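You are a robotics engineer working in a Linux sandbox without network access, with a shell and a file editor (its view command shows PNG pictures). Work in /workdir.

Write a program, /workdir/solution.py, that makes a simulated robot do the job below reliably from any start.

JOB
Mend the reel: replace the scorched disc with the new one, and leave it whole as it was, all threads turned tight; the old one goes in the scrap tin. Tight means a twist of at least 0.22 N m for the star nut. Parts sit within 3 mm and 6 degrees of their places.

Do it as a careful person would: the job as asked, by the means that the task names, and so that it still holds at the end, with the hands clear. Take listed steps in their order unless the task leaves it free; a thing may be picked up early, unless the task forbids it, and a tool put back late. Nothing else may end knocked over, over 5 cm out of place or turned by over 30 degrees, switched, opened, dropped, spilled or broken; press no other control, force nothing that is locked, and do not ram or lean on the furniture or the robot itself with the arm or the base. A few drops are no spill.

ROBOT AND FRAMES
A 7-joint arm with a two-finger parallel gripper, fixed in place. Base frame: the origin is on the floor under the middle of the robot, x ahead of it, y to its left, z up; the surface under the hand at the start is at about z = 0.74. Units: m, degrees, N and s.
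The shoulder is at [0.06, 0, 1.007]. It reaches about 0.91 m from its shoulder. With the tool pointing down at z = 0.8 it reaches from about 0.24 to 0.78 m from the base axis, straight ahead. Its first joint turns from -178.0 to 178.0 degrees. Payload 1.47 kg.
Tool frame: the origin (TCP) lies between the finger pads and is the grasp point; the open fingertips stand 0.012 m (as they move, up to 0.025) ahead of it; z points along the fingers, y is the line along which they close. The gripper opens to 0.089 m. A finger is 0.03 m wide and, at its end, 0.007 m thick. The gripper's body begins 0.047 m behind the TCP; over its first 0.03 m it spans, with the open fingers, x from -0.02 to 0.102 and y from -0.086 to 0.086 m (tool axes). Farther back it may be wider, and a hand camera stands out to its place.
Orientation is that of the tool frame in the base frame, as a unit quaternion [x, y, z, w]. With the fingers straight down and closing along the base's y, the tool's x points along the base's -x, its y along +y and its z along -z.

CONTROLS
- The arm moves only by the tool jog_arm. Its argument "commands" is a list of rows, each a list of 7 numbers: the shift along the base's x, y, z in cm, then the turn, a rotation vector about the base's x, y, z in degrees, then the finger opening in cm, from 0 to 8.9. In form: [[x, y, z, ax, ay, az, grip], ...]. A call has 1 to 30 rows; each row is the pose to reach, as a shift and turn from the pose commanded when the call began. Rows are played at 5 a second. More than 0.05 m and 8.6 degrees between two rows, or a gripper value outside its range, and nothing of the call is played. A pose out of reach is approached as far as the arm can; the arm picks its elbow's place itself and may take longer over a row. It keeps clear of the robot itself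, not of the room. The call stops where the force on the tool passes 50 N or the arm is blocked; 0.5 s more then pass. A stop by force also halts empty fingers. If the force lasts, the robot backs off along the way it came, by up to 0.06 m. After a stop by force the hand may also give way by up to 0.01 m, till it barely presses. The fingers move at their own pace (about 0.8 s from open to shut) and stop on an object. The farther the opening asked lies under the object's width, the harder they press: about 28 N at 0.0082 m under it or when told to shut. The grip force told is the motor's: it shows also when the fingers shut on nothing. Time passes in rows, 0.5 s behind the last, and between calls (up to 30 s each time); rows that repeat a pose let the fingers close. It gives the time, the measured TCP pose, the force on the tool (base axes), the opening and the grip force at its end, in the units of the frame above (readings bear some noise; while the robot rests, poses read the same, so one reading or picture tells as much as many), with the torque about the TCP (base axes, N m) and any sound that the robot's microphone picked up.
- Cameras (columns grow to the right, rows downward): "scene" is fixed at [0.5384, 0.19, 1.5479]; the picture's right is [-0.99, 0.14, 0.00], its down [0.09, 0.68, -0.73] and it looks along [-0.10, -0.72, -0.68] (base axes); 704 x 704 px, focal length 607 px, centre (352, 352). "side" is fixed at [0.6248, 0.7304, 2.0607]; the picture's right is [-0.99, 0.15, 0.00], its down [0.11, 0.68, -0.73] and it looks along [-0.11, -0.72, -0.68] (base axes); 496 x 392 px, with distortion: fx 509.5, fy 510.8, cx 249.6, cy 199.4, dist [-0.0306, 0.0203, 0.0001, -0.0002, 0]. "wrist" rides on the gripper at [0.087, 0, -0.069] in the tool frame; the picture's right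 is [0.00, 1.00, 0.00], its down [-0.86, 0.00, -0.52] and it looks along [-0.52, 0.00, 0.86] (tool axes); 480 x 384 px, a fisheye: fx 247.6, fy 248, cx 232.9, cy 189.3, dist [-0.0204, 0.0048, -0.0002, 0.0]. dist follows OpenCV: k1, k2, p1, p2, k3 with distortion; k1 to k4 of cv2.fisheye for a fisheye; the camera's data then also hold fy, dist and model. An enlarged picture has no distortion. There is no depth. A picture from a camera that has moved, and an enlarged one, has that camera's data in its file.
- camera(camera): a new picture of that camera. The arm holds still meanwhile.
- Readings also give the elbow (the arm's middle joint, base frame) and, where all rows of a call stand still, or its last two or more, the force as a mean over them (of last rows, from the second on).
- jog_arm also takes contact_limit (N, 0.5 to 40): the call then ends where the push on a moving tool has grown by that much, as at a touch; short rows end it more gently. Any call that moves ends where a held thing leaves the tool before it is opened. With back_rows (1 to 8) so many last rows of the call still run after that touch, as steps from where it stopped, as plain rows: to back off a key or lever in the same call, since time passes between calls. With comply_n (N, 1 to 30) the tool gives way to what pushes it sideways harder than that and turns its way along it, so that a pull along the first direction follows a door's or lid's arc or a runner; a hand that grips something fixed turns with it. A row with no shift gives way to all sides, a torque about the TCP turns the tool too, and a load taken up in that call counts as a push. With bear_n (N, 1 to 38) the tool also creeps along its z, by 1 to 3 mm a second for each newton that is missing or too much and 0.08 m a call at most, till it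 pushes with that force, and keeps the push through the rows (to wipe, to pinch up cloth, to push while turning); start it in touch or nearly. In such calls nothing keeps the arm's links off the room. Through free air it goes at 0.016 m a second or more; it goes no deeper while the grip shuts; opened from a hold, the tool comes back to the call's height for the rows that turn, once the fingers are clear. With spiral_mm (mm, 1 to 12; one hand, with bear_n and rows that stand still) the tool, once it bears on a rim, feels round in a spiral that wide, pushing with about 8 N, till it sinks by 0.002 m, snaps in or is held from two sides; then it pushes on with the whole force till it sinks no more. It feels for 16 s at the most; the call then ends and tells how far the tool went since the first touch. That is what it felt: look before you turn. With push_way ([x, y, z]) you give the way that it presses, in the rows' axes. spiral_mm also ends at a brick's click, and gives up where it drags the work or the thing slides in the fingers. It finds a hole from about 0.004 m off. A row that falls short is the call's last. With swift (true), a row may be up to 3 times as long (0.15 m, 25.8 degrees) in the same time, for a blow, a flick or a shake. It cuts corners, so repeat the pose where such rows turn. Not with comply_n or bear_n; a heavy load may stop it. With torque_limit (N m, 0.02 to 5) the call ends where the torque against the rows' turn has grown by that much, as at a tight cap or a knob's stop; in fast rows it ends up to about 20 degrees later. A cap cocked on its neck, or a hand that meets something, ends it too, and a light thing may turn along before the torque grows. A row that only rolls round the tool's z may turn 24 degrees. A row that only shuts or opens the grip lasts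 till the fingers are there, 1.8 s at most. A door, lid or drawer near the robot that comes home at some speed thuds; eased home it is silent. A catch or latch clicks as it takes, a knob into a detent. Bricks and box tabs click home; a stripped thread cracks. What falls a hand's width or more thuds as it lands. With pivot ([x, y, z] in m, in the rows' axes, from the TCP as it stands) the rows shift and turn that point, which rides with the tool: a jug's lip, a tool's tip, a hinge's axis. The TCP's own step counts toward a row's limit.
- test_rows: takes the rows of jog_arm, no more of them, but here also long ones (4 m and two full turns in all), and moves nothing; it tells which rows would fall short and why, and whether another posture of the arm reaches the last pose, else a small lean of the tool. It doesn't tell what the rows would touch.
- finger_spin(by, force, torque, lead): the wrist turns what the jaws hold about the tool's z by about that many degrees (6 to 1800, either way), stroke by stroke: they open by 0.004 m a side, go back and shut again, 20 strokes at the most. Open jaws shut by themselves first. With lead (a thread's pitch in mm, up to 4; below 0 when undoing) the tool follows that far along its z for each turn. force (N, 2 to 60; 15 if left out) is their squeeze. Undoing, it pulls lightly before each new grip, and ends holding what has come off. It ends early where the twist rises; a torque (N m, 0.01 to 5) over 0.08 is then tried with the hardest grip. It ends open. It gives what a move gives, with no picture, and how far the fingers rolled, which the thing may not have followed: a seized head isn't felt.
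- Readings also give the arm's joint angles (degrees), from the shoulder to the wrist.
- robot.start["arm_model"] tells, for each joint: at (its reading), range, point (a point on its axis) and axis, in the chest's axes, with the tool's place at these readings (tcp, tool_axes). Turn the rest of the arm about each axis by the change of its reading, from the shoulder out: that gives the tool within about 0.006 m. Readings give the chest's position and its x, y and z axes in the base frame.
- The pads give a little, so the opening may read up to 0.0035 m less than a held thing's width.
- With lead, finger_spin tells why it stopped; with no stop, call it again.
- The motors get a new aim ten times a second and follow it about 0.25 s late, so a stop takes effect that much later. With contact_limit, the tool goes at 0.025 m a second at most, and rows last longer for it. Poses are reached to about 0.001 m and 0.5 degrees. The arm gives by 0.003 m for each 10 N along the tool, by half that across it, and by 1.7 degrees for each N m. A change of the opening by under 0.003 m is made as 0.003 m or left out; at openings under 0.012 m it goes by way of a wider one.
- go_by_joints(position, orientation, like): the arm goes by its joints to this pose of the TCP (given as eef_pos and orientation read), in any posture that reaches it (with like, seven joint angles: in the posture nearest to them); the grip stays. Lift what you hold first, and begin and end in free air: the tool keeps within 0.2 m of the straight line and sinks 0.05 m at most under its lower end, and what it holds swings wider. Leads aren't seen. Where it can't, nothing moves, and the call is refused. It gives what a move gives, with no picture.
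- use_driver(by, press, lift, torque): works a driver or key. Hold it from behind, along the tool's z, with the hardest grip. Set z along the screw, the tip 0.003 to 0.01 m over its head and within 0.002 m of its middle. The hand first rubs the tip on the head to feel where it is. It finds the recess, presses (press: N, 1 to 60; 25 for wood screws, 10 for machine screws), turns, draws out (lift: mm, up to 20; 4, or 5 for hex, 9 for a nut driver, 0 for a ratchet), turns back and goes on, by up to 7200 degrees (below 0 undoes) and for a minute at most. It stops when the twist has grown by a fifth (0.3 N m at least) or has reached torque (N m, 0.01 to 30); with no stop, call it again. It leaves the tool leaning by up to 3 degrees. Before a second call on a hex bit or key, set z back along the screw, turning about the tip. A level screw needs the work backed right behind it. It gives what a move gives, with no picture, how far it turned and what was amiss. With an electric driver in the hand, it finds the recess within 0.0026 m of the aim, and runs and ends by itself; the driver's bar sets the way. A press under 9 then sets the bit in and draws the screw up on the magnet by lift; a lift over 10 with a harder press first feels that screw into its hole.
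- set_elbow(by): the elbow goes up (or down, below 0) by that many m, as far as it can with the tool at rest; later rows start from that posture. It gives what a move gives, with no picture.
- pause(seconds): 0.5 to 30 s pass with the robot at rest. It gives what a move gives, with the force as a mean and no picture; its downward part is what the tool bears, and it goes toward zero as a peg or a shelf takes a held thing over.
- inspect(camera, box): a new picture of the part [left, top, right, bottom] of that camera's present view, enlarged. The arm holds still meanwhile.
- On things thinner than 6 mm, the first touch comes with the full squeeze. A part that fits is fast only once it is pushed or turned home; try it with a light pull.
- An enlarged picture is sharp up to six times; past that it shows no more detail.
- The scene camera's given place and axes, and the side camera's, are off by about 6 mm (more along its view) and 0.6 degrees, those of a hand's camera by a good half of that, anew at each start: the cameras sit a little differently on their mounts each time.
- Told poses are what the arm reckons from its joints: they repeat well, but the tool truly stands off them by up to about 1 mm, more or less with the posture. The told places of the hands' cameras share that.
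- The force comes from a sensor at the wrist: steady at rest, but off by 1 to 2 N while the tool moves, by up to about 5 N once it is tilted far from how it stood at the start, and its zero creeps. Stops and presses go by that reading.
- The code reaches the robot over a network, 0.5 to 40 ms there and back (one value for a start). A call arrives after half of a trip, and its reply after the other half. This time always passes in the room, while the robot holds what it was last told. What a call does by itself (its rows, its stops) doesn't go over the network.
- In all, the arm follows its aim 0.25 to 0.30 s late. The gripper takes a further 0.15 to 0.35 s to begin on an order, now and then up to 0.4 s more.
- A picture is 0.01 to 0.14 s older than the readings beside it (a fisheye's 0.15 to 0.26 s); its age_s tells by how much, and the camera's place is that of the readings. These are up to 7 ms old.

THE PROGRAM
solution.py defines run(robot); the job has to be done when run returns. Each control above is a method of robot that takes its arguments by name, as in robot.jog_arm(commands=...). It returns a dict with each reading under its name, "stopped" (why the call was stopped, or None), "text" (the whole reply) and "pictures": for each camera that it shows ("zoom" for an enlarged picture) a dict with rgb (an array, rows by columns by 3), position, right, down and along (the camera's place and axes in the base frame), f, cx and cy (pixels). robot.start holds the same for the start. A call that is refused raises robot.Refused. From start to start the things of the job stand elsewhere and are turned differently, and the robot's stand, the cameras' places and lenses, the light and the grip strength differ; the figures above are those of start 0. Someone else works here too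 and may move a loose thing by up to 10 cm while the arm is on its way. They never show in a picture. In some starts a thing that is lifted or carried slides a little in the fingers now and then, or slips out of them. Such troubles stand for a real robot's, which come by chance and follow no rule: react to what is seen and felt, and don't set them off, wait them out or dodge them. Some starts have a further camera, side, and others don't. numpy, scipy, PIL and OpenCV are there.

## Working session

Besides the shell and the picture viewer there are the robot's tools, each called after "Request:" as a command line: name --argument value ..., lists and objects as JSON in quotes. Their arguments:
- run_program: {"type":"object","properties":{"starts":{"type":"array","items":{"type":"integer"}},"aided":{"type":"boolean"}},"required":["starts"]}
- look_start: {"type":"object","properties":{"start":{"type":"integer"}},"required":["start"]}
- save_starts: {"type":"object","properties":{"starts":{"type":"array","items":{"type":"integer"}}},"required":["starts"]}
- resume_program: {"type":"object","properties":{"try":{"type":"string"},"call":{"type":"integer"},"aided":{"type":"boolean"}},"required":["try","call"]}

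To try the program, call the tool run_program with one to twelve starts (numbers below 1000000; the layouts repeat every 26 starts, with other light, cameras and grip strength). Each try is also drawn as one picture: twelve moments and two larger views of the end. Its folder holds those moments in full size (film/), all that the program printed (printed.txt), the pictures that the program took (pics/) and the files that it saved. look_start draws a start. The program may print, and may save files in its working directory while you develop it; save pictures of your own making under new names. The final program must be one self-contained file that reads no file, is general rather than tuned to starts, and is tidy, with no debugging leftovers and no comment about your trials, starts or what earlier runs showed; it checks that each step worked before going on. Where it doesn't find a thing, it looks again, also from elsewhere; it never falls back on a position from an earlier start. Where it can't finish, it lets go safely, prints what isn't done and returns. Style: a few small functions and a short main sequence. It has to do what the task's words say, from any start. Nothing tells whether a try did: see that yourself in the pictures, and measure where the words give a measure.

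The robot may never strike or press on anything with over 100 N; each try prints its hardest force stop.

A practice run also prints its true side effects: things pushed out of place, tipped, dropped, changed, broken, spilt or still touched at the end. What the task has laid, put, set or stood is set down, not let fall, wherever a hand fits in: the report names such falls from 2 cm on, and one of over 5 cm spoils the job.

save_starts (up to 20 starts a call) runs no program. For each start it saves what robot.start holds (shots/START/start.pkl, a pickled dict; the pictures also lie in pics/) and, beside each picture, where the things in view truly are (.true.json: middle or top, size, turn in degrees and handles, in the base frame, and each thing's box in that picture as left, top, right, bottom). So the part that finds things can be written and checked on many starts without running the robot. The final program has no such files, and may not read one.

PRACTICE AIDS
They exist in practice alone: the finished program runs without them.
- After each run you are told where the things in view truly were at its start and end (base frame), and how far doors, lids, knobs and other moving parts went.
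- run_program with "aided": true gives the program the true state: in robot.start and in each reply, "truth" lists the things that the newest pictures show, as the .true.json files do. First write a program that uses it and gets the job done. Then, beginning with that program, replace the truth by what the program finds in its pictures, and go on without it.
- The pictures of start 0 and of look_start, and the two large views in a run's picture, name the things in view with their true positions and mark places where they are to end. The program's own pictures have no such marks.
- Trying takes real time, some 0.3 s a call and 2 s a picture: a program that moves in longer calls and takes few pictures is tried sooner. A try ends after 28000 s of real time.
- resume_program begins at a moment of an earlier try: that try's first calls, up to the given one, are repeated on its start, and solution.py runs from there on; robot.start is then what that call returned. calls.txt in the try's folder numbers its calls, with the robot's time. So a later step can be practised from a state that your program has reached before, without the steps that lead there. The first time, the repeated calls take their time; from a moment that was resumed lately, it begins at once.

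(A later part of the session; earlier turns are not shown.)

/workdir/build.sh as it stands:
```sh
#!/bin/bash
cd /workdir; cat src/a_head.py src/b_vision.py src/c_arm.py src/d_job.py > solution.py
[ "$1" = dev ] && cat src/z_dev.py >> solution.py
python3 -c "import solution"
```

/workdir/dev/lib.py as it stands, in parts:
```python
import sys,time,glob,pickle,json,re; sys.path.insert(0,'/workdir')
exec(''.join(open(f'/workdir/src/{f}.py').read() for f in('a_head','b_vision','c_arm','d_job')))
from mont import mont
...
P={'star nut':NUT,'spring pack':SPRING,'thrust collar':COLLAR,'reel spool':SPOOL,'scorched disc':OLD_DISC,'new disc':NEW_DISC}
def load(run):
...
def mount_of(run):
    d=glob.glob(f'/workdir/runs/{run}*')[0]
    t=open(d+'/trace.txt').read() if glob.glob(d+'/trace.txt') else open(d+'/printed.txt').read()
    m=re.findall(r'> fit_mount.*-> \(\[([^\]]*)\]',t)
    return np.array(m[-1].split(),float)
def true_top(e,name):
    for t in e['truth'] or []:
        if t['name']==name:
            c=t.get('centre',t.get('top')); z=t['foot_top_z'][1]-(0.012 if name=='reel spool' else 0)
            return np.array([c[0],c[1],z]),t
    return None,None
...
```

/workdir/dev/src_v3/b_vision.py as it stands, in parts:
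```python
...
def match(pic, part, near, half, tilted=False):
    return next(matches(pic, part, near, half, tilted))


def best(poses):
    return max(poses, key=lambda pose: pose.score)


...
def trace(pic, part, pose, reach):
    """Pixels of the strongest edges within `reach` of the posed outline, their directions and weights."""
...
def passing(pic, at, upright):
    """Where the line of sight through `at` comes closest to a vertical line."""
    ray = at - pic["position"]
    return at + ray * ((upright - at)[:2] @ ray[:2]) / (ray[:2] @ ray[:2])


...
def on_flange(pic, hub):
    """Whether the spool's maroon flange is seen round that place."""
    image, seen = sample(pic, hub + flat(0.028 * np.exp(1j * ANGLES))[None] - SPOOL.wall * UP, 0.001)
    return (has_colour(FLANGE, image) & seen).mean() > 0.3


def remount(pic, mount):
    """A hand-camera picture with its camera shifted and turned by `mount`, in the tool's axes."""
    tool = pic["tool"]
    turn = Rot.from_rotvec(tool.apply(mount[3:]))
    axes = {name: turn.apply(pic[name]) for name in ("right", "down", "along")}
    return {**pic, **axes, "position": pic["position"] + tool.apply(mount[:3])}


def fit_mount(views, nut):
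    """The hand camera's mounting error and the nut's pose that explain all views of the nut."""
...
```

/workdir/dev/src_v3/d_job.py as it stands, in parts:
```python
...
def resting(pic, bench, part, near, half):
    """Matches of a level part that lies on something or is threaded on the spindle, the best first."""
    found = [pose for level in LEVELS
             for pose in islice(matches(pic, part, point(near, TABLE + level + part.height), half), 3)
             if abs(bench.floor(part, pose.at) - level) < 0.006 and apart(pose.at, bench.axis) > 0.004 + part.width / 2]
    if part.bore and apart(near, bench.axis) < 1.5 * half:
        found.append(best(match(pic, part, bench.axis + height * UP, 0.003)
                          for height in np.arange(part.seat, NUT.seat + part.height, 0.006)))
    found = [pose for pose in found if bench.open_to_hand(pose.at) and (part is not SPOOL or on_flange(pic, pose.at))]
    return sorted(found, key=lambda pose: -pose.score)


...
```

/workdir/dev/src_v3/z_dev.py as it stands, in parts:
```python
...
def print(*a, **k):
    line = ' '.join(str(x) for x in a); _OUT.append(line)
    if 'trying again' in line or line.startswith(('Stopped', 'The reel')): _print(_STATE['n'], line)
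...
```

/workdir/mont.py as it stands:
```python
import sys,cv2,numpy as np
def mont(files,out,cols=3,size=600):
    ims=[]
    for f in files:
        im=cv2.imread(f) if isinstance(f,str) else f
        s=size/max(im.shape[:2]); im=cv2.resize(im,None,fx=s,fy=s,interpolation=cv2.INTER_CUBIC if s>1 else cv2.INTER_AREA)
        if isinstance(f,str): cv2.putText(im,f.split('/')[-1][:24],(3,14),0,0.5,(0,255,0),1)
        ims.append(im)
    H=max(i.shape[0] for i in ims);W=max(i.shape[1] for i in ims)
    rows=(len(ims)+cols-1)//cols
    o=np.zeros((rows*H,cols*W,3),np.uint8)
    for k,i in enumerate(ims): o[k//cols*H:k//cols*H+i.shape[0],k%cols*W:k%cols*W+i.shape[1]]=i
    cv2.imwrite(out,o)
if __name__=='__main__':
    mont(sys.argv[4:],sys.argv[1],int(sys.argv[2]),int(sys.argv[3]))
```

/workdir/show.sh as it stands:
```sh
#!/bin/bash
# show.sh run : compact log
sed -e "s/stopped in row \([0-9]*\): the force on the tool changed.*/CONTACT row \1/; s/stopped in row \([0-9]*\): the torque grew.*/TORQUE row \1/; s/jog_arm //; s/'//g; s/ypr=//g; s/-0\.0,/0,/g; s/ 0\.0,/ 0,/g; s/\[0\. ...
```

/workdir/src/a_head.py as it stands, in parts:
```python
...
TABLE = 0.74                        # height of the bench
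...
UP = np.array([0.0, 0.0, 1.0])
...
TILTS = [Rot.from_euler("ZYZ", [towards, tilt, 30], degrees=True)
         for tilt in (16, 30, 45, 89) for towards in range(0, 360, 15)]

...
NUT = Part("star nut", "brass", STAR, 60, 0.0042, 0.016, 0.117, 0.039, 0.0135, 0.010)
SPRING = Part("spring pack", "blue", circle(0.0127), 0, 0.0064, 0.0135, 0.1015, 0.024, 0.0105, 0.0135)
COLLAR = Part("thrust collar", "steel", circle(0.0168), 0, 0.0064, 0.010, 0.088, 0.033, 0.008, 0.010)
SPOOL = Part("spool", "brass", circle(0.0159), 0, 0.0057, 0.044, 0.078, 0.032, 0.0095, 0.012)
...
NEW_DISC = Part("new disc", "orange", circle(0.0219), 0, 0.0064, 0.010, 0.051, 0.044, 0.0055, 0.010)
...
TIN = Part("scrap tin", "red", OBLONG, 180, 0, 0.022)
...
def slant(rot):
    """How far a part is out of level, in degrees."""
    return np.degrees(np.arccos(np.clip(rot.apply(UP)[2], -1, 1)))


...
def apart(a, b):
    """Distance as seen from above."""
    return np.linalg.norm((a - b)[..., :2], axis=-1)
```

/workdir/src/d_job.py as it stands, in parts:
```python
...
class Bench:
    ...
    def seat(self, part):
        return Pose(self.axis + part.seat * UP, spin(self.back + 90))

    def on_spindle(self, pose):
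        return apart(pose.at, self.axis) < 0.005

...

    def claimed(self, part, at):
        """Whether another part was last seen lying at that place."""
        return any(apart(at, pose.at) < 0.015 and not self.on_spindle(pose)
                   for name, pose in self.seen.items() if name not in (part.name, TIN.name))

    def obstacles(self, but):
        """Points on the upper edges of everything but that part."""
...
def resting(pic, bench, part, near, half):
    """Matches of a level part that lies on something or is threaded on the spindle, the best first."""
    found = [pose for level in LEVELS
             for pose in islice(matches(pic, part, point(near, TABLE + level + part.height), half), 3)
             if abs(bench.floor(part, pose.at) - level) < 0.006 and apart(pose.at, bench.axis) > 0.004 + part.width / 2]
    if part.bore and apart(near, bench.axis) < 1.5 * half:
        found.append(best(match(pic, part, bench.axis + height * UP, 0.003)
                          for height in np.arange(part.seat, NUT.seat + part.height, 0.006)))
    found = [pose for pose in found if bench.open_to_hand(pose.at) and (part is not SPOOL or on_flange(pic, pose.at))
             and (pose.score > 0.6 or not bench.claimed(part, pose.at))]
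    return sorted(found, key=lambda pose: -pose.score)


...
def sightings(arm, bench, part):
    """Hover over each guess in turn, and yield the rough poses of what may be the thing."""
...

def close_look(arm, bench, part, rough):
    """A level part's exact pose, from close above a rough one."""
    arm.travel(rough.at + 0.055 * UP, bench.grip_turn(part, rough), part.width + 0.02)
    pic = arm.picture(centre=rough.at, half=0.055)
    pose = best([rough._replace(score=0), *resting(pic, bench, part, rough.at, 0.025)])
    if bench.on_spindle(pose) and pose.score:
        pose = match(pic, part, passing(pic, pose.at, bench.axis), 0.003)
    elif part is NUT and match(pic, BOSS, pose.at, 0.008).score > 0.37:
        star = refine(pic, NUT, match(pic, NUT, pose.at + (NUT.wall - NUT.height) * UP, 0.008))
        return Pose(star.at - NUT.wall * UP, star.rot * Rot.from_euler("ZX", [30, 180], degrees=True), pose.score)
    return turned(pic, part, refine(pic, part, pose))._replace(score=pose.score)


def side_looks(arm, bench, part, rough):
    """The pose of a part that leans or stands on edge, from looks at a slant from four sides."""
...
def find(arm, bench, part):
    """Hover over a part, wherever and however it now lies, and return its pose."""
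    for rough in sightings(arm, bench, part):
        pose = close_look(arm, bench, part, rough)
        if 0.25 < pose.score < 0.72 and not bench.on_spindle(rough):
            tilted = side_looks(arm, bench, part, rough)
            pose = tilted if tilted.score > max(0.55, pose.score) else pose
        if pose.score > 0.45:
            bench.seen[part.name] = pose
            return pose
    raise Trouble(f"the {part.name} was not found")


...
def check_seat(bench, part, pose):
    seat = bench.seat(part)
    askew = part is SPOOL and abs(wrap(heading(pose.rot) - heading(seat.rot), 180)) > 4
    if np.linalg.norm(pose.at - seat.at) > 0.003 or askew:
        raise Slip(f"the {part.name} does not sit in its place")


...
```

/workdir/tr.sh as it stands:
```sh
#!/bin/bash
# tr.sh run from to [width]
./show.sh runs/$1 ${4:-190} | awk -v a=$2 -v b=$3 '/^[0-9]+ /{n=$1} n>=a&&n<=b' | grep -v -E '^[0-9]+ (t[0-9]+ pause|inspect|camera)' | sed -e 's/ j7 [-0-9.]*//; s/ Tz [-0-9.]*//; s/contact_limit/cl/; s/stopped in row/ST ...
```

View /workdir/runs/021_start25/film.png

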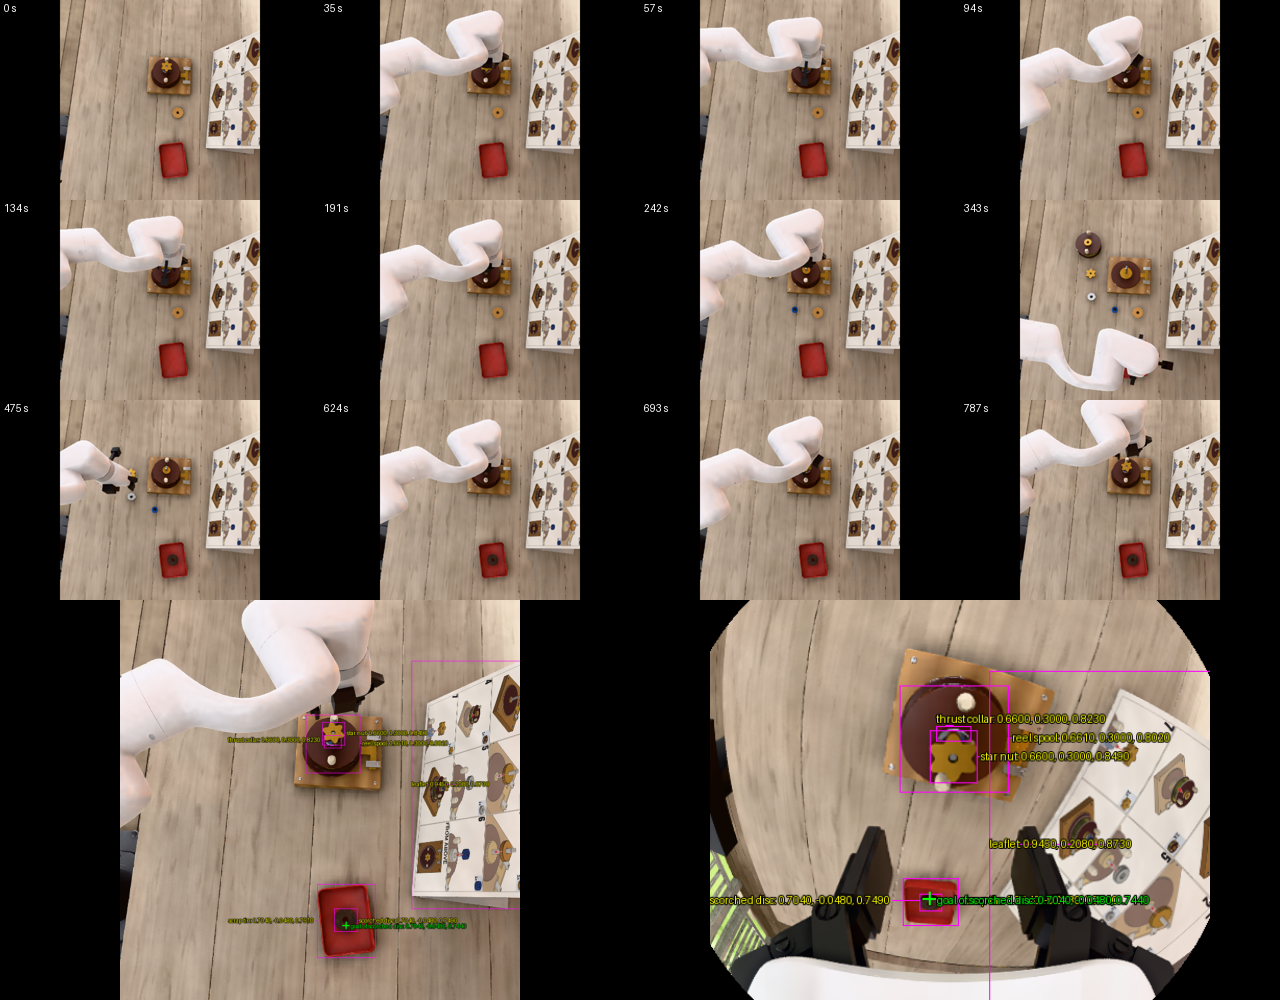

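```bash
cd /workdir; cat > dev/sub.py <<'E'
def sub(f,a,b):
    s=open(f).read(); assert s.count(a)==1,(f,a,s.count(a)); open(f,'w').write(s.replace(a,b))
A,B,C,D=['/workdir/src/%s.py'%n for n in('a_head','b_vision','c_arm','d_job')]
E
python3 - <<'E'
exec(open('/workdir/dev/sub.py').read())
sub(A,"for tilt in (16, 30, 45, 89)","for tilt in (2, 16, 30, 45, 89)")
sub(D,'''    for rough in sightings(arm, bench, part):
        pose = close_look(arm, bench, part, rough)
        if 0.25 < pose.score < 0.72 and not bench.on_spindle(rough):
            tilted = side_looks(arm, bench, part, rough)
            pose = tilted if tilted.score > max(0.55, pose.score) else pose
        if pose.score > 0.45:
''','''    for rough in sightings(arm, bench, part):
        pose = close_look(arm, bench, part, rough)
        if 0.25 < pose.score < 0.65 and not bench.on_spindle(rough):
            tilted = side_looks(arm, bench, part, rough)
            pose = tilted if slant(tilted.rot) > 5 and tilted.score > max(0.55, pose.score) else pose
        expected = part.name in bench.seen and np.linalg.norm(pose.at - bench.seen[part.name].at) < 0.005
        if pose.score > (0.38 if expected else 0.45):
''')
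sub(D,'''        pose = match(pic, part, passing(pic, pose.at, bench.axis), 0.003)
    elif''','''        height = max(passing(pic, pose.at, bench.axis)[2] - TABLE, part.seat)
        pose = match(pic, part, bench.axis + height * UP, 0.003)._replace(score=pose.score)
    elif''')
sub(D,'''    if np.linalg.norm(pose.at - seat.at) > 0.003 or askew:''','''    if askew or not bench.on_spindle(pose) or abs(pose.at[2] - seat.at[2]) > 0.003:''')
E
grep -h -B1 'side_looks' runs/02[01]_*/trace.txt >/dev/null; grep -h -E '> (close_look|side_looks)' runs/02[01]_*/trace.txt | grep -B1 side_looks | grep -v '^--' | sed -E 's/.*> (close_look|side_looks) \(([a-z ]*),.*-> Pose\(\[.*ypr=(.*) s=([0-9.]+).*/\1 \2 \3 \4/' | paste - - | awk '{print}' | sed -E 's/close_look //; s/\[[^]]*\] //; s/side_looks [a-z ]*//' | sort | uniq -c
```

```text
      1 new disc 0.28	[-101.3   25.7   16.1] 0.49
      1 new disc 0.28	[-101.3   25.7   16.1] 0.50
      1 new disc 0.34	[121.   13.8   8.2] 0.44
      1 new disc 0.38	[120.  89.  -0.] 0.84
      1 new disc 0.61	[123.7  25.7  16.1] 0.94
      1 new disc 0.63	[138.7  25.7  16.1] 0.95
      1 new disc 0.70	[-95.8  37.8  26.6] 0.94
      1 scorched disc 0.31	[-45.  89.   0.] 0.85
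      1 scorched disc 0.36	[-116.3   25.7   16.1] 0.51
      1 scorched disc 0.48	[129.2  37.8  26.6] 0.89
      1 scorched disc 0.49	[129.2  37.8  26.6] 0.88
      1 scorched disc 0.49	[129.2  37.8  26.6] 0.89
      3 scorched disc 0.50	[129.2  37.8  26.6] 0.88
      1 scorched disc 0.50	[129.2  37.8  26.6] 0.89
      1 scorched disc 0.51	[129.2  37.8  26.6] 0.87
      1 spool 0.25	[-102.9   45.     1.4] 0.80
      1 spring pack 0.46	[135.  89.   0.] 0.70
      1 star nut 0.36	[120.  89.  -0.] 0.61
      1 star nut 0.38	[-116.3   25.7   16.1] 0.44
      1 star nut 0.46	[166.   13.8   8.2] 0.45
      1 star nut 0.47	[166.   13.8   8.2] 0.44
      1 star nut 0.47	[166.   13.8   8.2] 0.45
      1 star nut 0.49	[-119.    13.8    8.2] 0.42
      1 star nut 0.49	[-119.    13.8    8.2] 0.43
      1 star nut 0.49	[-119.    13.8    8.2] 0.44
      1 star nut 0.49	[91.  13.8  8.2] 0.42
      1 star nut 0.49	[91.  13.8  8.2] 0.43
      1 star nut 0.71	[-149.    13.8    8.2] 0.66
      1 thrust collar 0.33	[-45.  89.   0.] 0.68
      1 thrust collar 0.43	[180.  89.   0.] 0.68
      1 thrust collar 0.47	[180.  89.   0.] 0.71
      2 thrust collar 0.49	[180.  89.   0.] 0.67
      1 thrust collar 0.50	[180.  89.   0.] 0.68
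      1 thrust collar 0.51	[180.  89.   0.] 0.68
      1 thrust collar 0.51	[180.  89.   0.] 0.69
      1 thrust collar 0.52	[180.  89.   0.] 0.66
      1 thrust collar 0.58	[-134.    13.8    8.2] 0.81
      1 thrust collar 0.61	[-134.    13.8    8.2] 0.80
      1 thrust collar 0.65	[-149.    13.8    8.2] 0.78
      1 thrust collar 0.66	[-134.    13.8    8.2] 0.80
      1 thrust collar 0.72	[-149.    13.8    8.2] 0.77
```

```bash
cd /workdir; cat > dev/f1.py <<'E'
exec(open('/workdir/dev/lib.py').read())
from multiprocessing import Pool
order=[NEW_DISC,SPOOL,COLLAR,SPRING,NUT]
def one(run):
    L=load(run); m=mount_of(run); out=[]
    t=open(glob.glob(f'/workdir/runs/{run}*/trace.txt')[0]).read()
    ax=np.array(re.findall(r'> fit_mount.*-> .*Pose\(\[([^\]]*)\]',t)[-1].split(),float)/1000; ax[2]=TABLE
    for n,e in L.items():
        if e['cam']!='wrist' or apart(np.array(e['p']),ax)>0.01 or e['opening']<0.04 or e['who'] not in('close_look','sightings'): continue
        pic=remount(e['pic'],m)
        on=[k for k in P for tt in e['truth'] if tt['name']==k and apart(np.array(tt['centre']),ax)<0.004]
        top=max([P[k].seat for k in on]+[0.041])
        for part in order:
            if part.seat>top+0.001:
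                s=best(match(pic,part,ax+h*UP,0.003) for h in np.arange(part.seat,NUT.seat+part.height,0.006))
                if part is SPOOL and not on_flange(pic,s.at): continue
                out.append((part.name,round(top,3),e['who'],s.score))
    return out
R=sum(Pool(8).map(one,['021_start%d'%s for s in(12,14,15,17,18,21,24,25)]),[])
import collections
G=collections.defaultdict(list)
for a,b,c,s in R: G[a,b,c].append(s)
for k in sorted(G): print(k,len(G[k]),'%.2f'%max(G[k]))
E
nproc; python3 dev/f1.py
```

```text
2
('spool', 0.051, 'close_look') 14 0.12
('spool', 0.051, 'sightings') 14 0.28
('spring pack', 0.051, 'close_look') 18 0.01
('spring pack', 0.051, 'sightings') 18 0.00
('spring pack', 0.078, 'close_look') 16 0.08
('spring pack', 0.078, 'sightings') 16 -0.00
('spring pack', 0.088, 'close_look') 16 0.08
('spring pack', 0.088, 'sightings') 16 0.00
('star nut', 0.051, 'close_look') 18 0.11
('star nut', 0.051, 'sightings') 18 0.23
('star nut', 0.078, 'close_look') 16 0.27
('star nut', 0.078, 'sightings') 16 0.29
('star nut', 0.088, 'close_look') 16 0.30
('star nut', 0.088, 'sightings') 16 0.23
('star nut', 0.102, 'close_look') 16 0.24
('star nut', 0.102, 'sightings') 16 0.38
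('thrust collar', 0.051, 'close_look') 18 0.12
('thrust collar', 0.051, 'sightings') 18 0.21
('thrust collar', 0.078, 'close_look') 16 0.16
('thrust collar', 0.078, 'sightings') 16 0.21
```

```bash
cd /workdir; python3 - <<'E'
exec(open('/workdir/dev/sub.py').read())
sub(D,'''        if 0.25 < pose.score < 0.65 and not bench.on_spindle(rough):
            tilted = side_looks(arm, bench, part, rough)
            pose = tilted if slant(tilted.rot) > 5 and tilted.score > max(0.55, pose.score) else pose
        expected = part.name in bench.seen and np.linalg.norm(pose.at - bench.seen[part.name].at) < 0.005
        if pose.score > (0.38 if expected else 0.45):
''','''        if 0.2 < pose.score < 0.75 and not bench.on_spindle(rough):
            tilted = side_looks(arm, bench, part, rough)
            leans = slant(tilted.rot) > 5 and tilted.score > pose.score
            pose = tilted if leans else pose._replace(score=tilted.score)
        if pose.score > (0.4 if bench.on_spindle(pose) else 0.55):
''')
sub(D,'''    def claimed(self, part, at):
        """Whether another part was last seen lying at that place."""
        return any(apart(at, pose.at) < 0.015 and not self.on_spindle(pose)
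                   for name, pose in self.seen.items() if name not in (part.name, TIN.name))

''','')
sub(D,'''on_flange(pic, pose.at))
             and (pose.score > 0.6 or not bench.claimed(part, pose.at))]''','on_flange(pic, pose.at))]')
E
cat > dev/f2.py <<'E'
exec(open('/workdir/dev/lib.py').read())
from multiprocessing import Pool
def one(run):
    L=load(run); m=mount_of(run); out=[]; n=0
    for line in open(glob.glob(f'/workdir/runs/{run}*/trace.txt')[0]):
        g=re.match(r'(\d+) inspect',line)
        if g: n=int(g[1])
        g=re.match(r' *> side_looks \(([a-z ]*),Pose\(\[([^\]]*)\].*-> (.*)',line)
        if not g: continue
        name={'spool':'reel spool'}.get(g[1],g[1]); part=P[name]; near=np.array(g[2].split(),float)/1000+.008*UP
        ks=[k for k in L if k<=n and L[k]['who']=='side_looks'][-4:]
        key=(name,tuple(np.round(near,2)))
        if key in out: continue
        out.append(key)
        ps=[match(remount(L[k]['pic'],m),part,near,.025,True) for k in ks]
        tt=[true_top(L[k],name)[1] for k in ks]; tt=[t for t in tt if t]
        print(run,n,name,'true tilt',tt and (tt[0]['tilt'],int(1000*apart(np.array(tt[0]['centre']),near))),['%d/%.2f'%(round(slant(p.rot)),p.score) for p in ps],flush=True)
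Pool(2).map(one,[r.split('/')[-1] for r in sorted(glob.glob('/workdir/runs/02[01]_*'))])
E
python3 dev/f2.py
```

```text
020_start20 205 spring pack true tilt (90, 2) ['89/0.70', '89/0.66', '30/0.39', '89/0.69']
021_start18 178 thrust collar true tilt (0, 0) ['2/0.92', '2/0.75', '2/0.83', '2/0.93']
021_start18 348 thrust collar true tilt (0, 0) ['2/0.92', '2/0.75', '2/0.84', '2/0.92']
020_start4 242 star nut true tilt (90, 5) ['89/0.61', '89/0.59', '16/0.38', '89/0.45']
020_start4 271 star nut true tilt (90, 242) ['2/0.45', '2/0.44', '2/0.45', '2/0.43']
021_start24 352 star nut true tilt (0, 1) ['2/0.80', '2/0.65', '2/0.78', '2/0.80']
020_start4 367 star nut true tilt (90, 293) ['45/0.32', '45/0.38', '45/0.35', '30/0.44']
021_start25 300 thrust collar true tilt (0, 0) ['2/0.90', '2/0.70', '2/0.85', '2/0.91']
020_start4 395 star nut true tilt (90, 190) ['2/0.42', '2/0.44', '2/0.45', '2/0.44']
021_start25 334 thrust collar true tilt (0, 0) ['2/0.91', '2/0.70', '2/0.85', '2/0.92']
020_start4 638 thrust collar true tilt (90, 6) ['89/0.55', '89/0.63', '30/0.36', '89/0.68']
020_start4 727 thrust collar true tilt (90, 0) ['45/0.39', '89/0.66', '89/0.61', '45/0.35']
020_start4 1031 reel spool true tilt (6, 18) ['2/0.81', '16/0.70', '45/0.79', '45/0.80']
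020_start4 1143 scorched disc true tilt (90, 86) ['16/0.40', '16/0.38', '30/0.36', '30/0.51']
020_start4 1165 scorched disc true tilt (90, 11) ['89/0.76', '89/0.82', '45/0.40', '89/0.85']
020_start4 1254 scorched disc true tilt (51, 4) ['45/0.88', '45/0.84', '30/0.47', '30/0.50']
020_start4 1286 scorched disc true tilt (51, 2) ['45/0.88', '45/0.84', '30/0.47', '30/0.45']
020_start4 1538 new disc true tilt (90, 84) ['89/0.42', '30/0.38', '89/0.39', '30/0.49']
020_start4 1566 new disc true tilt (90, 181) ['16/0.43', '16/0.41', '16/0.39', '16/0.44']
020_start4 1620 new disc true tilt (90, 5) ['89/0.84', '89/0.72', '30/0.31', '89/0.78']
020_start4 1708 new disc true tilt (44, 3) ['30/0.95', '45/0.89', '30/0.50', '30/0.51']
020_start4 1812 new disc true tilt (24, 2) ['30/0.64', '30/0.79', '45/0.94', '30/0.85']
```

```bash
cd /workdir; python3 - <<'E'
exec(open('/workdir/dev/sub.py').read())
sub(D,'''            leans = slant(tilted.rot) > 5 and tilted.score > pose.score
            pose = tilted if leans else pose._replace(score=tilted.score)
''','''            agrees = slant(tilted.rot) < 5 and apart(tilted.at, pose.at) < 0.004
            pose = pose._replace(score=tilted.score) if agrees else tilted
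''')
E
./build.sh dev; cat dev/x_odd.py >> solution.py
```

```text
(no output)
```

Request:
run_program --starts '[4,20,9]' --aided true

```text
start 4: the program ran to its end; ended at 2160 s after 1389 calls; force stops 0; side effects: none; picture: runs/022_start4/film.png
truly, at the start (base frame, m): new disc middle [0.664, 0.108, 0.745], turned 79.0 degrees; reel spool middle [0.66, 0.25, 0.802], turned -90.0 degrees; thrust collar middle [0.66, 0.25, 0.823], turned -90.0 degrees; spring pack middle [0.66, 0.25, 0.834], turned -90.0 degrees; star nut middle [0.66, 0.25, 0.849], turned -90.0 degrees; scrap top [0.665, -0.085, 0.744], turned -115.0 degrees
truly, at the end (base frame, m): 
162 the star nut had to be tipped over; trying again
136 - 191 star nut flip [-198.   -7.    8.] tilt 180 => [-149.    0.    8.] tilt 0
254 the star nut had to be tipped over; trying again
216 - 283 star nut edge [-200.   -1.   20.] tilt 90 => [-150.    1.    8.] tilt 0
308 - 337 star nut flange [-41.  15.  74.] tilt 0 => [-150.    1.    8.] tilt 0
362 - 394 star nut lean [-19. 102.   8.] tilt 0 => [-149.    0.    8.] tilt 0
434 FAILED spring pack edge the hand had no room to lean [-110.  190.   40.] tilt 78
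521 the thrust collar had to be tipped over; trying again
486 - 548 thrust collar edge [-161. -160.   16.] tilt 90 => [-140. -100.    5.] tilt 180
615 the thrust collar had to be tipped over; trying again
573 - 653 thrust collar lean [-84.  -1.  17.] tilt 120 => [-205.  -88.    5.] tilt 180
678 - 707 thrust collar flange [-37.  17.  71.] tilt 180 => [-140. -100.    5.] tilt 180
758 - 805 spool lean [-110.   11.   50.] tilt 7 => [-210.  110.   28.] tilt 0
891 the scorched disc had to be tipped over; trying again
853 - 917 scorched disc edge [-148. -242.   22.] tilt 90 => [ -90. -180.    5.] tilt 180
978 the fingers missed the scorched disc; trying again
1020 the scorched disc had to be tipped over; trying again
942 - 1046 scorched disc lean [-84. -48.  20.] tilt 128 => [ -90. -180.    5.] tilt 180
1071 - 1119 scorched disc ratchet [-23. -29.  42.] tilt 156 => [ -90. -180.    5.] tilt 180
1181 the new disc had to be tipped over; trying again
1145 - 1207 new disc edge [-280.  -57.   22.] tilt 90 => [   0. -149.    5.] tilt 180
1275 the new disc had to be tipped over; trying again
1232 - 1300 new disc lean [-85. -18.  20.] tilt 131 => [   0. -149.    5.] tilt 180
1361 the new disc had to be tipped over; trying again
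1325 - 1386 new disc ratchet [-27. -25.  41.] tilt 156 => unseen

start 20: the program ran to its end; ended at 3587 s after 2294 calls; force stops 0; side effects: none; picture: runs/022_start20/film.png
truly, at the start (base frame, m): new disc middle [0.691, -0.047, 0.745], turned 66.0 degrees; reel spool middle [0.66, 0.1, 0.802], turned -90.0 degrees; thrust collar middle [0.66, 0.1, 0.823], turned -90.0 degrees; spring pack middle [0.66, 0.1, 0.834], turned -90.0 degrees; star nut middle [0.66, 0.1, 0.849], turned -90.0 degrees; scrap top [0.525, -0.072, 0.744], turned 156.0 degrees; scrap tin middle [0.525, -0.072, 0.751], turned 156.0 degrees
truly, at the end (base frame, m): brass ratchet middle [0.66, 0.1, 0.776], turned -101.0 degrees; new disc middle [0.39, 0.385, 0.762], turned -142.0 degrees; reel spool middle [0.532, 0.274, 0.768], turned -91.0 degrees; thrust collar middle [0.671, 0.258, 0.745], turned 18.0 degrees; spring pack middle [0.523, 0.063, 0.747], turned 15.0 degrees; star nut middle [0.459, 0.108, 0.76], turned -3.0 degrees; scorched disc middle [0.638, 0.141, 0.773], turned 101.0 degrees; scrap top [0.525, -0.072, 0.744], turned 156.0 degrees; leaflet middle [0.937, 0.046, 0.873], turned -91.0 degrees; scrap tin middle [0.525, -0.072, 0.751], turned 156.0 degrees
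167 the star nut had to be tipped over; trying again
139 - 194 star nut flip unseen => [-150.    1.    8.] tilt 0
1044 FAILED star nut edge the star nut was not found [-201.    9.   20.] tilt 90
1132 the spring pack had to be tipped over; trying again
1094 - 1159 spring pack edge [-17. 206.  12.] tilt 90 => [-137.  -37.    7.] tilt 0
1184 - 1213 spring pack flange [-39.   7.  73.] tilt 0 => [-137.  -37.    7.] tilt 0
1273 the spring pack had to be tipped over; trying again
1235 - 1300 spring pack edge [-20. 204.  12.] tilt 90 => [-137.  -37.    7.] tilt 0
1386 the thrust collar had to be tipped over; trying again
1348 - 1412 thrust collar edge [-15. 208.  16.] tilt 90 => [  2. 154.   5.] tilt 0
1479 the thrust collar had to be tipped over; trying again
1437 - 1505 thrust collar lean [-88.  60.  16.] tilt 47 => [  3. 154.   5.] tilt 0
1530 - 1560 thrust collar flange [-34.  15.  71.] tilt 0 => [  3. 154.   5.] tilt 0
1611 - 1658 spool lean [-118.   26.   40.] tilt 14 => [-127.  174.   28.] tilt 0
1744 the scorched disc had to be tipped over; trying again
1706 - 1770 scorched disc edge [-269.  284.   22.] tilt 90 => [-228.  -26.    5.] tilt 0
1836 the scorched disc had to be tipped over; trying again
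1795 - 1862 scorched disc lean [-52.  88.  20.] tilt 51 => [-228.  -25.    5.] tilt 0
1900 the fingers missed the scorched disc; trying again
1910 the fingers missed the scorched disc; trying again
1920 the fingers missed the scorched disc; trying again
1930 the fingers missed the scorched disc; trying again
1940 the fingers missed the scorched disc; trying again
1969 the fingers missed the scorched disc; trying again
1998 the fingers missed the scorched disc; trying again
2008 the fingers missed the scorched disc; trying again
2008 FAILED scorched disc ratchet the scorched disc could not be put in place [-22.  41.  33.] tilt 0
2072 the fingers missed the new disc; trying again
2106 the fingers missed the new disc; trying again
2139 the fingers missed the new disc; trying again
2169 the fingers missed the new disc; trying again
2201 the fingers missed the new disc; trying again
2232 the fingers missed the new disc; trying again
2261 the fingers missed the new disc; trying again
2292 the fingers missed the new disc; trying again
2292 FAILED new disc edge the new disc could not be put in place [-268.  286.   22.] tilt 90

start 9: the program ran to its end; ended at 2411 s after 1585 calls; force stops 0; side effects: none; picture: runs/022_start9/film.png
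truly, at the start (base frame, m): new disc middle [0.449, -0.453, 0.745], turned 146.0 degrees; reel spool middle [0.608, -0.325, 0.802], turned -135.0 degrees; thrust collar middle [0.608, -0.325, 0.823], turned -135.0 degrees; spring pack middle [0.608, -0.325, 0.834], turned -135.0 degrees; star nut middle [0.608, -0.325, 0.849], turned -135.0 degrees; scrap top [0.429, -0.624, 0.744], turned -130.0 degrees; scrap tin middle [0.429, -0.624, 0.751], turned -130.0 degrees
truly, at the end (base frame, m): brass ratchet middle [0.608, -0.325, 0.776], turned -136.0 degrees; new disc middle [0.449, -0.453, 0.745], turned 146.0 degrees; reel spool middle [0.581, -0.111, 0.768], turned -135.0 degrees; thrust collar middle [0.445, -0.276, 0.745], turned -144.0 degrees; spring pack middle [0.509, -0.226, 0.747], turned 63.0 degrees; star nut middle [0.646, -0.234, 0.76], turned 52.0 degrees; scorched disc middle [0.347, -0.365, 0.745], turned -151.0 degrees; scrap top [0.429, -0.624, 0.744], turned -130.0 degrees; scrap tin middle [0.429, -0.624, 0.751], turned -130.0 degrees
179 the star nut had to be tipped over; trying again
136 - 227 star nut flip [-200.   -9.    8.] tilt 180 => [-149.    1.    8.] tilt 0
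469 the star nut had to be tipped over; trying again
251 - 517 star nut edge [-198.   -2.   20.] tilt 90 => [-150.   -0.    8.] tilt 0
542 - 571 star nut flange [-42.  11.  74.] tilt 0 => [-151.    0.    8.] tilt 0
632 the fingers missed the star nut; trying again
669 the fingers missed the star nut; trying again
706 the fingers missed the star nut; trying again
743 the fingers missed the star nut; trying again
780 the fingers missed the star nut; trying again
817 the fingers missed the star nut; trying again
854 the fingers missed the star nut; trying again
891 the fingers missed the star nut; trying again
891 FAILED star nut lean the star nut could not be put in place [-37.  91.  20.] tilt 56
977 the spring pack had to be tipped over; trying again
941 - 1004 spring pack edge [-191.    1.   12.] tilt 90 => [-140.    0.    7.] tilt 0
1029 - 1061 spring pack flange [-24.  16.  73.] tilt 0 => [-139.    1.    7.] tilt 0
1117 the spring pack had to be tipped over; trying again
1083 - 1144 spring pack edge [-194.    1.   12.] tilt 90 => [-140.    0.    7.] tilt 0
1250 the thrust collar had to be tipped over; trying again
1192 - 1293 thrust collar edge [-190. -121.   16.] tilt 90 => unseen
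1361 the thrust collar had to be tipped over; trying again
1321 - 1386 thrust collar lean [-84.   3.  16.] tilt 122 => [-150.  -80.    5.] tilt 180
1411 - 1439 thrust collar flange [-38.  25.  71.] tilt 180 => [-150.  -80.    5.] tilt 180
1490 - 1537 spool lean [-115.  -49.   45.] tilt 8 => [-170.  133.   28.] tilt 0
1577 FAILED scorched disc edge the hand had no room to lean [-160. -219.   38.] tilt 42
1583 FAILED new disc edge the way was cut short (out of reach) [ -22. -203.    5.] tilt 0
```

```bash
cd /workdir; ./tr.sh 022_start20 215 330 200 | grep -E '>|T star|#' | cut -c1-190 | head -24; echo; ./tr.sh 022_start20 1886 1912 190; echo; ./tr.sh 022_start20 2058 2073 190
```

```text
#### recover star nut edge [-201.    9.   20.] tilt 90
   > resting (star nut,[0.4935 0.1405 0.756 ],0.0900) -> (Pose([459.9 112.5 756. ] [55.  0.  0.] s=0.44),Pose([444.2 138.2 756. ] [20.  0.  0.] s=0.17))
   > resting (star nut,[0.4599 0.1125 0.756 ],0.0250) -> (Pose([461.  105.7 756. ] [10.  0.  0.] s=0.34),Pose([465.5 131.5 756. ] [15.  0.  0.] s=0.17))
   > close_look (star nut,Pose([459.9 112.5 756. ] [55.  0.  0.] s=0.44)) -> Pose([460.6 106.9 756. ] [ 9.9  0.  -0. ] s=0.34)
   > side_looks (star nut,Pose([459.9 112.5 756. ] [55.  0.  0.] s=0.44)) -> Pose([459.4 115.5 762. ] [90. 89. -0.] s=0.51)
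   > resting (star nut,[0.4935 0.1405 0.756 ],0.3500) -> (Pose([689.5 -48.1 756. ] [0. 0. 0.] s=0.45),Pose([592.4 168.5 776. ] [30.  0.  0.] s=0.40))
   > resting (star nut,[ 0.6895 -0.0481  0.756 ],0.0900) -> (Pose([689.5 -49.2 756. ] [40.  0.  0.] s=0.47),Pose([747.7  23.6 776. ] [25.  0.  0.] s=0.34))
   > resting (star nut,[ 0.6895 -0.0492  0.756 ],0.0250) -> (Pose([691.7 -52.6 756. ] [40.  0.  0.] s=0.45),Pose([711.9 -27.9 756. ] [50.  0.  0.] s=0.16))
   > close_look (star nut,Pose([689.5 -49.2 756. ] [40.  0.  0.] s=0.47)) -> Pose([691.4 -52.6 756. ] [37.  0.  0.] s=0.45)
   > side_looks (star nut,Pose([689.5 -49.2 756. ] [40.  0.  0.] s=0.47)) -> Pose([690.6 -48.2 751.3] [-75.    1.7   1. ] s=0.45)
   > resting (star nut,[0.7477 0.0236 0.776 ],0.0250) -> (Pose([760.1  25.8 776. ] [15.  0.  0.] s=0.45),Pose([745.5   0.1 756. ] [25.  0.  0.] s=0.11))
   > close_look (star nut,Pose([747.7  23.6 776. ] [25.  0.  0.] s=0.34)) -> Pose([759.3  26.7 776. ] [15.2  0.  -0. ] s=0.45)
   > side_looks (star nut,Pose([747.7  23.6 776. ] [25.  0.  0.] s=0.34)) -> Pose([752.4  29.9 767. ] [-116.3   25.7   16.1] s=0.45)
   > resting (star nut,[0.4935 0.1405 0.756 ],0.3500) -> (Pose([695.1 -63.  756. ] [25.  0.  0.] s=0.45),Pose([598. 161. 776.] [20.  0.  0.] s=0.42))
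   > resting (star nut,[ 0.6951 -0.063   0.756 ],0.0900) -> (Pose([689.5 -48.5 756. ] [35.  0.  0.] s=0.47),Pose([744.4  24.3 776. ] [20.  0.  0.] s=0.35))
   > resting (star nut,[ 0.6895 -0.0485  0.756 ],0.0250) -> (Pose([690.6 -51.8 756. ] [55.  0.  0.] s=0.46),Pose([701.8 -23.8 756. ] [10.  0.  0.] s=0.15))
   > close_look (star nut,Pose([689.5 -48.5 756. ] [35.  0.  0.] s=0.47)) -> Pose([691.3 -52.8 756. ] [55.1  0.   0. ] s=0.46)
   > side_looks (star nut,Pose([689.5 -48.5 756. ] [35.  0.  0.] s=0.47)) -> Pose([690.7 -47.4 751.3] [-75.    1.7   1. ] s=0.45)
   > resting (star nut,[0.7444 0.0243 0.776 ],0.0250) -> (Pose([758.9  25.5 776. ] [10.  0.  0.] s=0.42),Pose([732.1  27.7 776. ] [35.  0.  0.] s=0.12))
   > close_look (star nut,Pose([744.4  24.3 776. ] [20.  0.  0.] s=0.35)) -> Pose([757.2  26.5 776. ] [7. 0. 0.] s=0.42)

1886 t2957 {rows: 2, last: [0, 0, 6.82, 0, 0, 0, 8.9]} p [629.4 119.2 925.2] yaw -24.1 F [0.2, -0.1, -1.6] o 0.0883  
#### recover scorched disc ratchet [-44.  28.  33.] tilt 0
===== shift_part (.,.,scorched disc,park)
1888 t2958 {rows: 1, last: [0, 0, 0, 0, 0, 0, 8.9]} p [629.4 119.2 925.1] yaw -24.1 F [0.33, -0.16, -1.55] o 0.0883  
1889 t2964 {rows: 25, last: [-2.56, -1.21, -2.0, 0, 0, -165.29, 8.9]} p [603.7 107.1 904.4] yaw 170.2 F [0.3, -0.3, -1.8] o 0.0883  
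   > resting (scorched disc,[0.6016 0.1031 0.75  ],0.0900) -> (Pose([613.7 128.3 782. ] [0. 0. 0.] s=0.83),Pose([522.8  63.7 750. ] [0. 0. 0.] s=0.19))
1892 t2967 {rows: 1, last: [0, 0, 0, 0, 0, 0, 6.4]} p [603.6 107.2 904.4] yaw 170.2 F [0.35, -0.26, -1.83] o 0.0636  
1893 t2969 {rows: 7, last: [1.2, 2.52, 0, 0, 0, -50.0, 6.4]} p [616.2 132.3 905.1] yaw 120.3 F [0.4, -0.7, -2.1] o 0.0636  
1894 t2973 {cl: 10, rows: 2, last: [0, 0, -6.8, 0, 0, 0, 6.4]} p [615.8 131.9 837.6] yaw 120.5 F [0.1, -0.6, -1.6] o 0.0636  
   > resting (scorched disc,[0.6137 0.1283 0.782 ],0.0250) -> (Pose([613.7 131.6 782. ] [0. 0. 0.] s=0.79),Pose([614.8 104.2 782. ] [0. 0. 0.] s=0.20))
   > close_look (scorched disc,Pose([613.7 128.3 782. ] [0. 0. 0.] s=0.83)) -> Pose([613.6 130.1 782. ] [0. 0. 0.] s=0.79)
1897 t2975 {cl: 10, rows: 1, last: [0, 0.18, -0.71, 0, 0, 0, 6.0]} p [616.1 134.  830.1] yaw 120.5 F [0.4, -0.5, -1.7] o 0.0596  
1898 t2977 {cl: 4, rows: 7, last: [0, 0, -3.0, 0, 0, 0, 6.0]} p [616.  134.  799.9] yaw 120.5 F [0.5, -0.4, -1.6] o 0.0596  
1899 t2979 {rows: 2, last: [0, 0, 0, 0, 0, 0, 3.4]} p [616.8 134.  802.5] yaw 120.5 F [0.3, -0.27, 1.27] o 0.0336  
1900 t2980 {rows: 1, last: [0, 0, 0, 0, 0, 0, 6.0]} p [616.5 134.  802.5] yaw 120.5 F [-0.12, -0.54, -1.24] o 0.0596  
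      T scorched disc [0.616, 0.127, 0.773] yaw 96.0 tilt 0 [0.768, 0.778]
the fingers missed the scorched disc; trying again
1901 t2982 {rows: 3, last: [0, 0, 10.51, 0, 0, 0, 8.9]} p [616.  134.2 905.9] yaw 120.5 F [0.1, -0.4, -1.8] o 0.0883  
   > resting (scorched disc,[0.6136 0.1301 0.782 ],0.0900) -> (Pose([615.8 129.  782. ] [0. 0. 0.] s=0.86),Pose([599.4 169.5 770. ] [0. 0. 0.] s=0.22))
1904 t2986 {cl: 10, rows: 2, last: [0.22, -0.11, -6.8, 0, 0, 0, 6.4]} p [617.7 133.2 837.1] yaw 120.5 F [0, -0.6, -1.4] o 0.0636  
   > resting (scorched disc,[0.6158 0.129  0.782 ],0.0250) -> (Pose([614.7 130.1 782. ] [0. 0. 0.] s=0.75),Pose([614.7 104.9 782. ] [0. 0. 0.] s=0.18))
   > close_look (scorched disc,Pose([615.8 129.  782. ] [0. 0. 0.] s=0.86)) -> Pose([615.8 129.8 782. ] [-0.  0.  0.] s=0.75)
1907 t2989 {cl: 10, rows: 1, last: [-0.01, 0.08, -0.71, 0, 0, 0, 6.0]} p [617.9 133.5 830.1] yaw 120.5 F [0.4, -0.5, -1.6] o 0.0596  
1908 t2990 {cl: 4, rows: 6, last: [0, 0, -3.0, 0, 0, 0, 6.0]} p [618.3 133.8 800. ] yaw 120.5 F [0.2, -0.3, -1.7] o 0.0596  
1909 t2992 {rows: 2, last: [0, 0, 0, 0, 0, 0, 3.4]} p [619.  133.5 802.4] yaw 120.4 F [-0.28, -0.57, 0.94] o 0.0336  
1910 t2994 {rows: 1, last: [0, 0, 0, 0, 0, 0, 6.0]} p [618.8 134.2 800.7] yaw 120.4 F [0.06, -0.56, 0.04] o 0.0596  
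      T scorched disc [0.62, 0.128, 0.773] yaw 94.0 tilt 0 [0.768, 0.778]
the fingers missed the scorched disc; trying again
1911 t2995 {rows: 3, last: [0, 0, 10.51, 0, 0, 0, 8.9]} p [617.5 134.6 905.2] yaw 120.5 F [0, -0.6, -1.2] o 0.0883  

2058 t3205 {rows: 1, last: [0, 0, 0, 0, 0, 0, 8.9]} p [600.3 323.3 914.9] yaw 135.3 F [0.32, -0.16, -1.73] o 0.0883  
2059 t3209 {rows: 17, last: [0.04, -6.36, 0, 0, 0, -135.0, 8.9]} p [600.1 258.8 915.2] yaw 0.1 F [0.1, -0.1, -1.5] o 0.0883  
2060 t3213 {rows: 17, last: [0.04, -6.36, 0, 0, 0, -135.0, 8.9]} p [601.  196.1 915.6] yaw -135.0 F [0.7, 0.4, -1.7] o 0.0883  
2063 t3215 {rows: 1, last: [0, 0, 0, 0, 0, 0, 8.9]} p [601.  196.1 915.6] yaw -134.8 F [0.59, 0.21, -1.82] o 0.0883  
2064 t3217 {rows: 6, last: [6.38, -2.6, 0, 0, 0, 45.0, 8.9]} p [664.8 169.1 914.8] yaw -89.8 F [0.2, 0.1, -1.6] o 0.0883  
   > side_looks (new disc,Pose([662.  255.4 750. ] [0. 0. 0.] s=0.55)) -> Pose([660.9 253.9 750. ] [-74.   13.8   8.2] s=0.60)
2067 t3220 {rows: 1, last: [0, 0, 0, 0, 0, 0, 6.0]} p [664.6 169.2 915.6] yaw -89.7 F [0.42, 0.06, -2.07] o 0.0596  
2068 t3226 {rows: 24, last: [-0.51, 7.58, -1.0, -4.13, -23.4, 168.43, 6.0]} p [659.6 245.  905.8] yaw 80.6 F [0.5, 0, -2.0] o 0.0596  
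2069 t3231 {cl: 10, rows: 3, last: [0, 0, -10.9, 0, 0, 0, 6.0]} p [659.8 245.4 796.8] yaw 80.4 F [0.7, 0.2, -1.6] o 0.0596  
2070 t3233 {cl: 4, rows: 7, last: [0.21, 0.8, -2.88, 0, 0, 0, 6.0]} p [662.1 253.1 768. ] yaw 80.5 F [0.9, 0.6, -1.9] o 0.0596  
2071 t3234 {rows: 2, last: [0, 0, 0, 0, 0, 0, 3.4]} p [661.8 253.4 768.5] yaw 80.4 F [0.46, 0.37, -0.91] o 0.0336  
2072 t3236 {rows: 1, last: [0, 0, 0, 0, 0, 0, 6.0]} p [661.8 253.5 767.5] yaw 80.6 F [0.66, 0.33, -1.56] o 0.0596  
      T thrust collar [0.663, 0.254, 0.745] yaw 18.0 tilt 0 [0.74, 0.75]
the fingers missed the new disc; trying again
2073 t3237 {rows: 4, last: [0, 0, 13.78, 0, 0, 0, 8.9]} p [661.5 253.4 904.6] yaw 80.6 F [0.2, -0.2, -2.3] o 0.0883  
```

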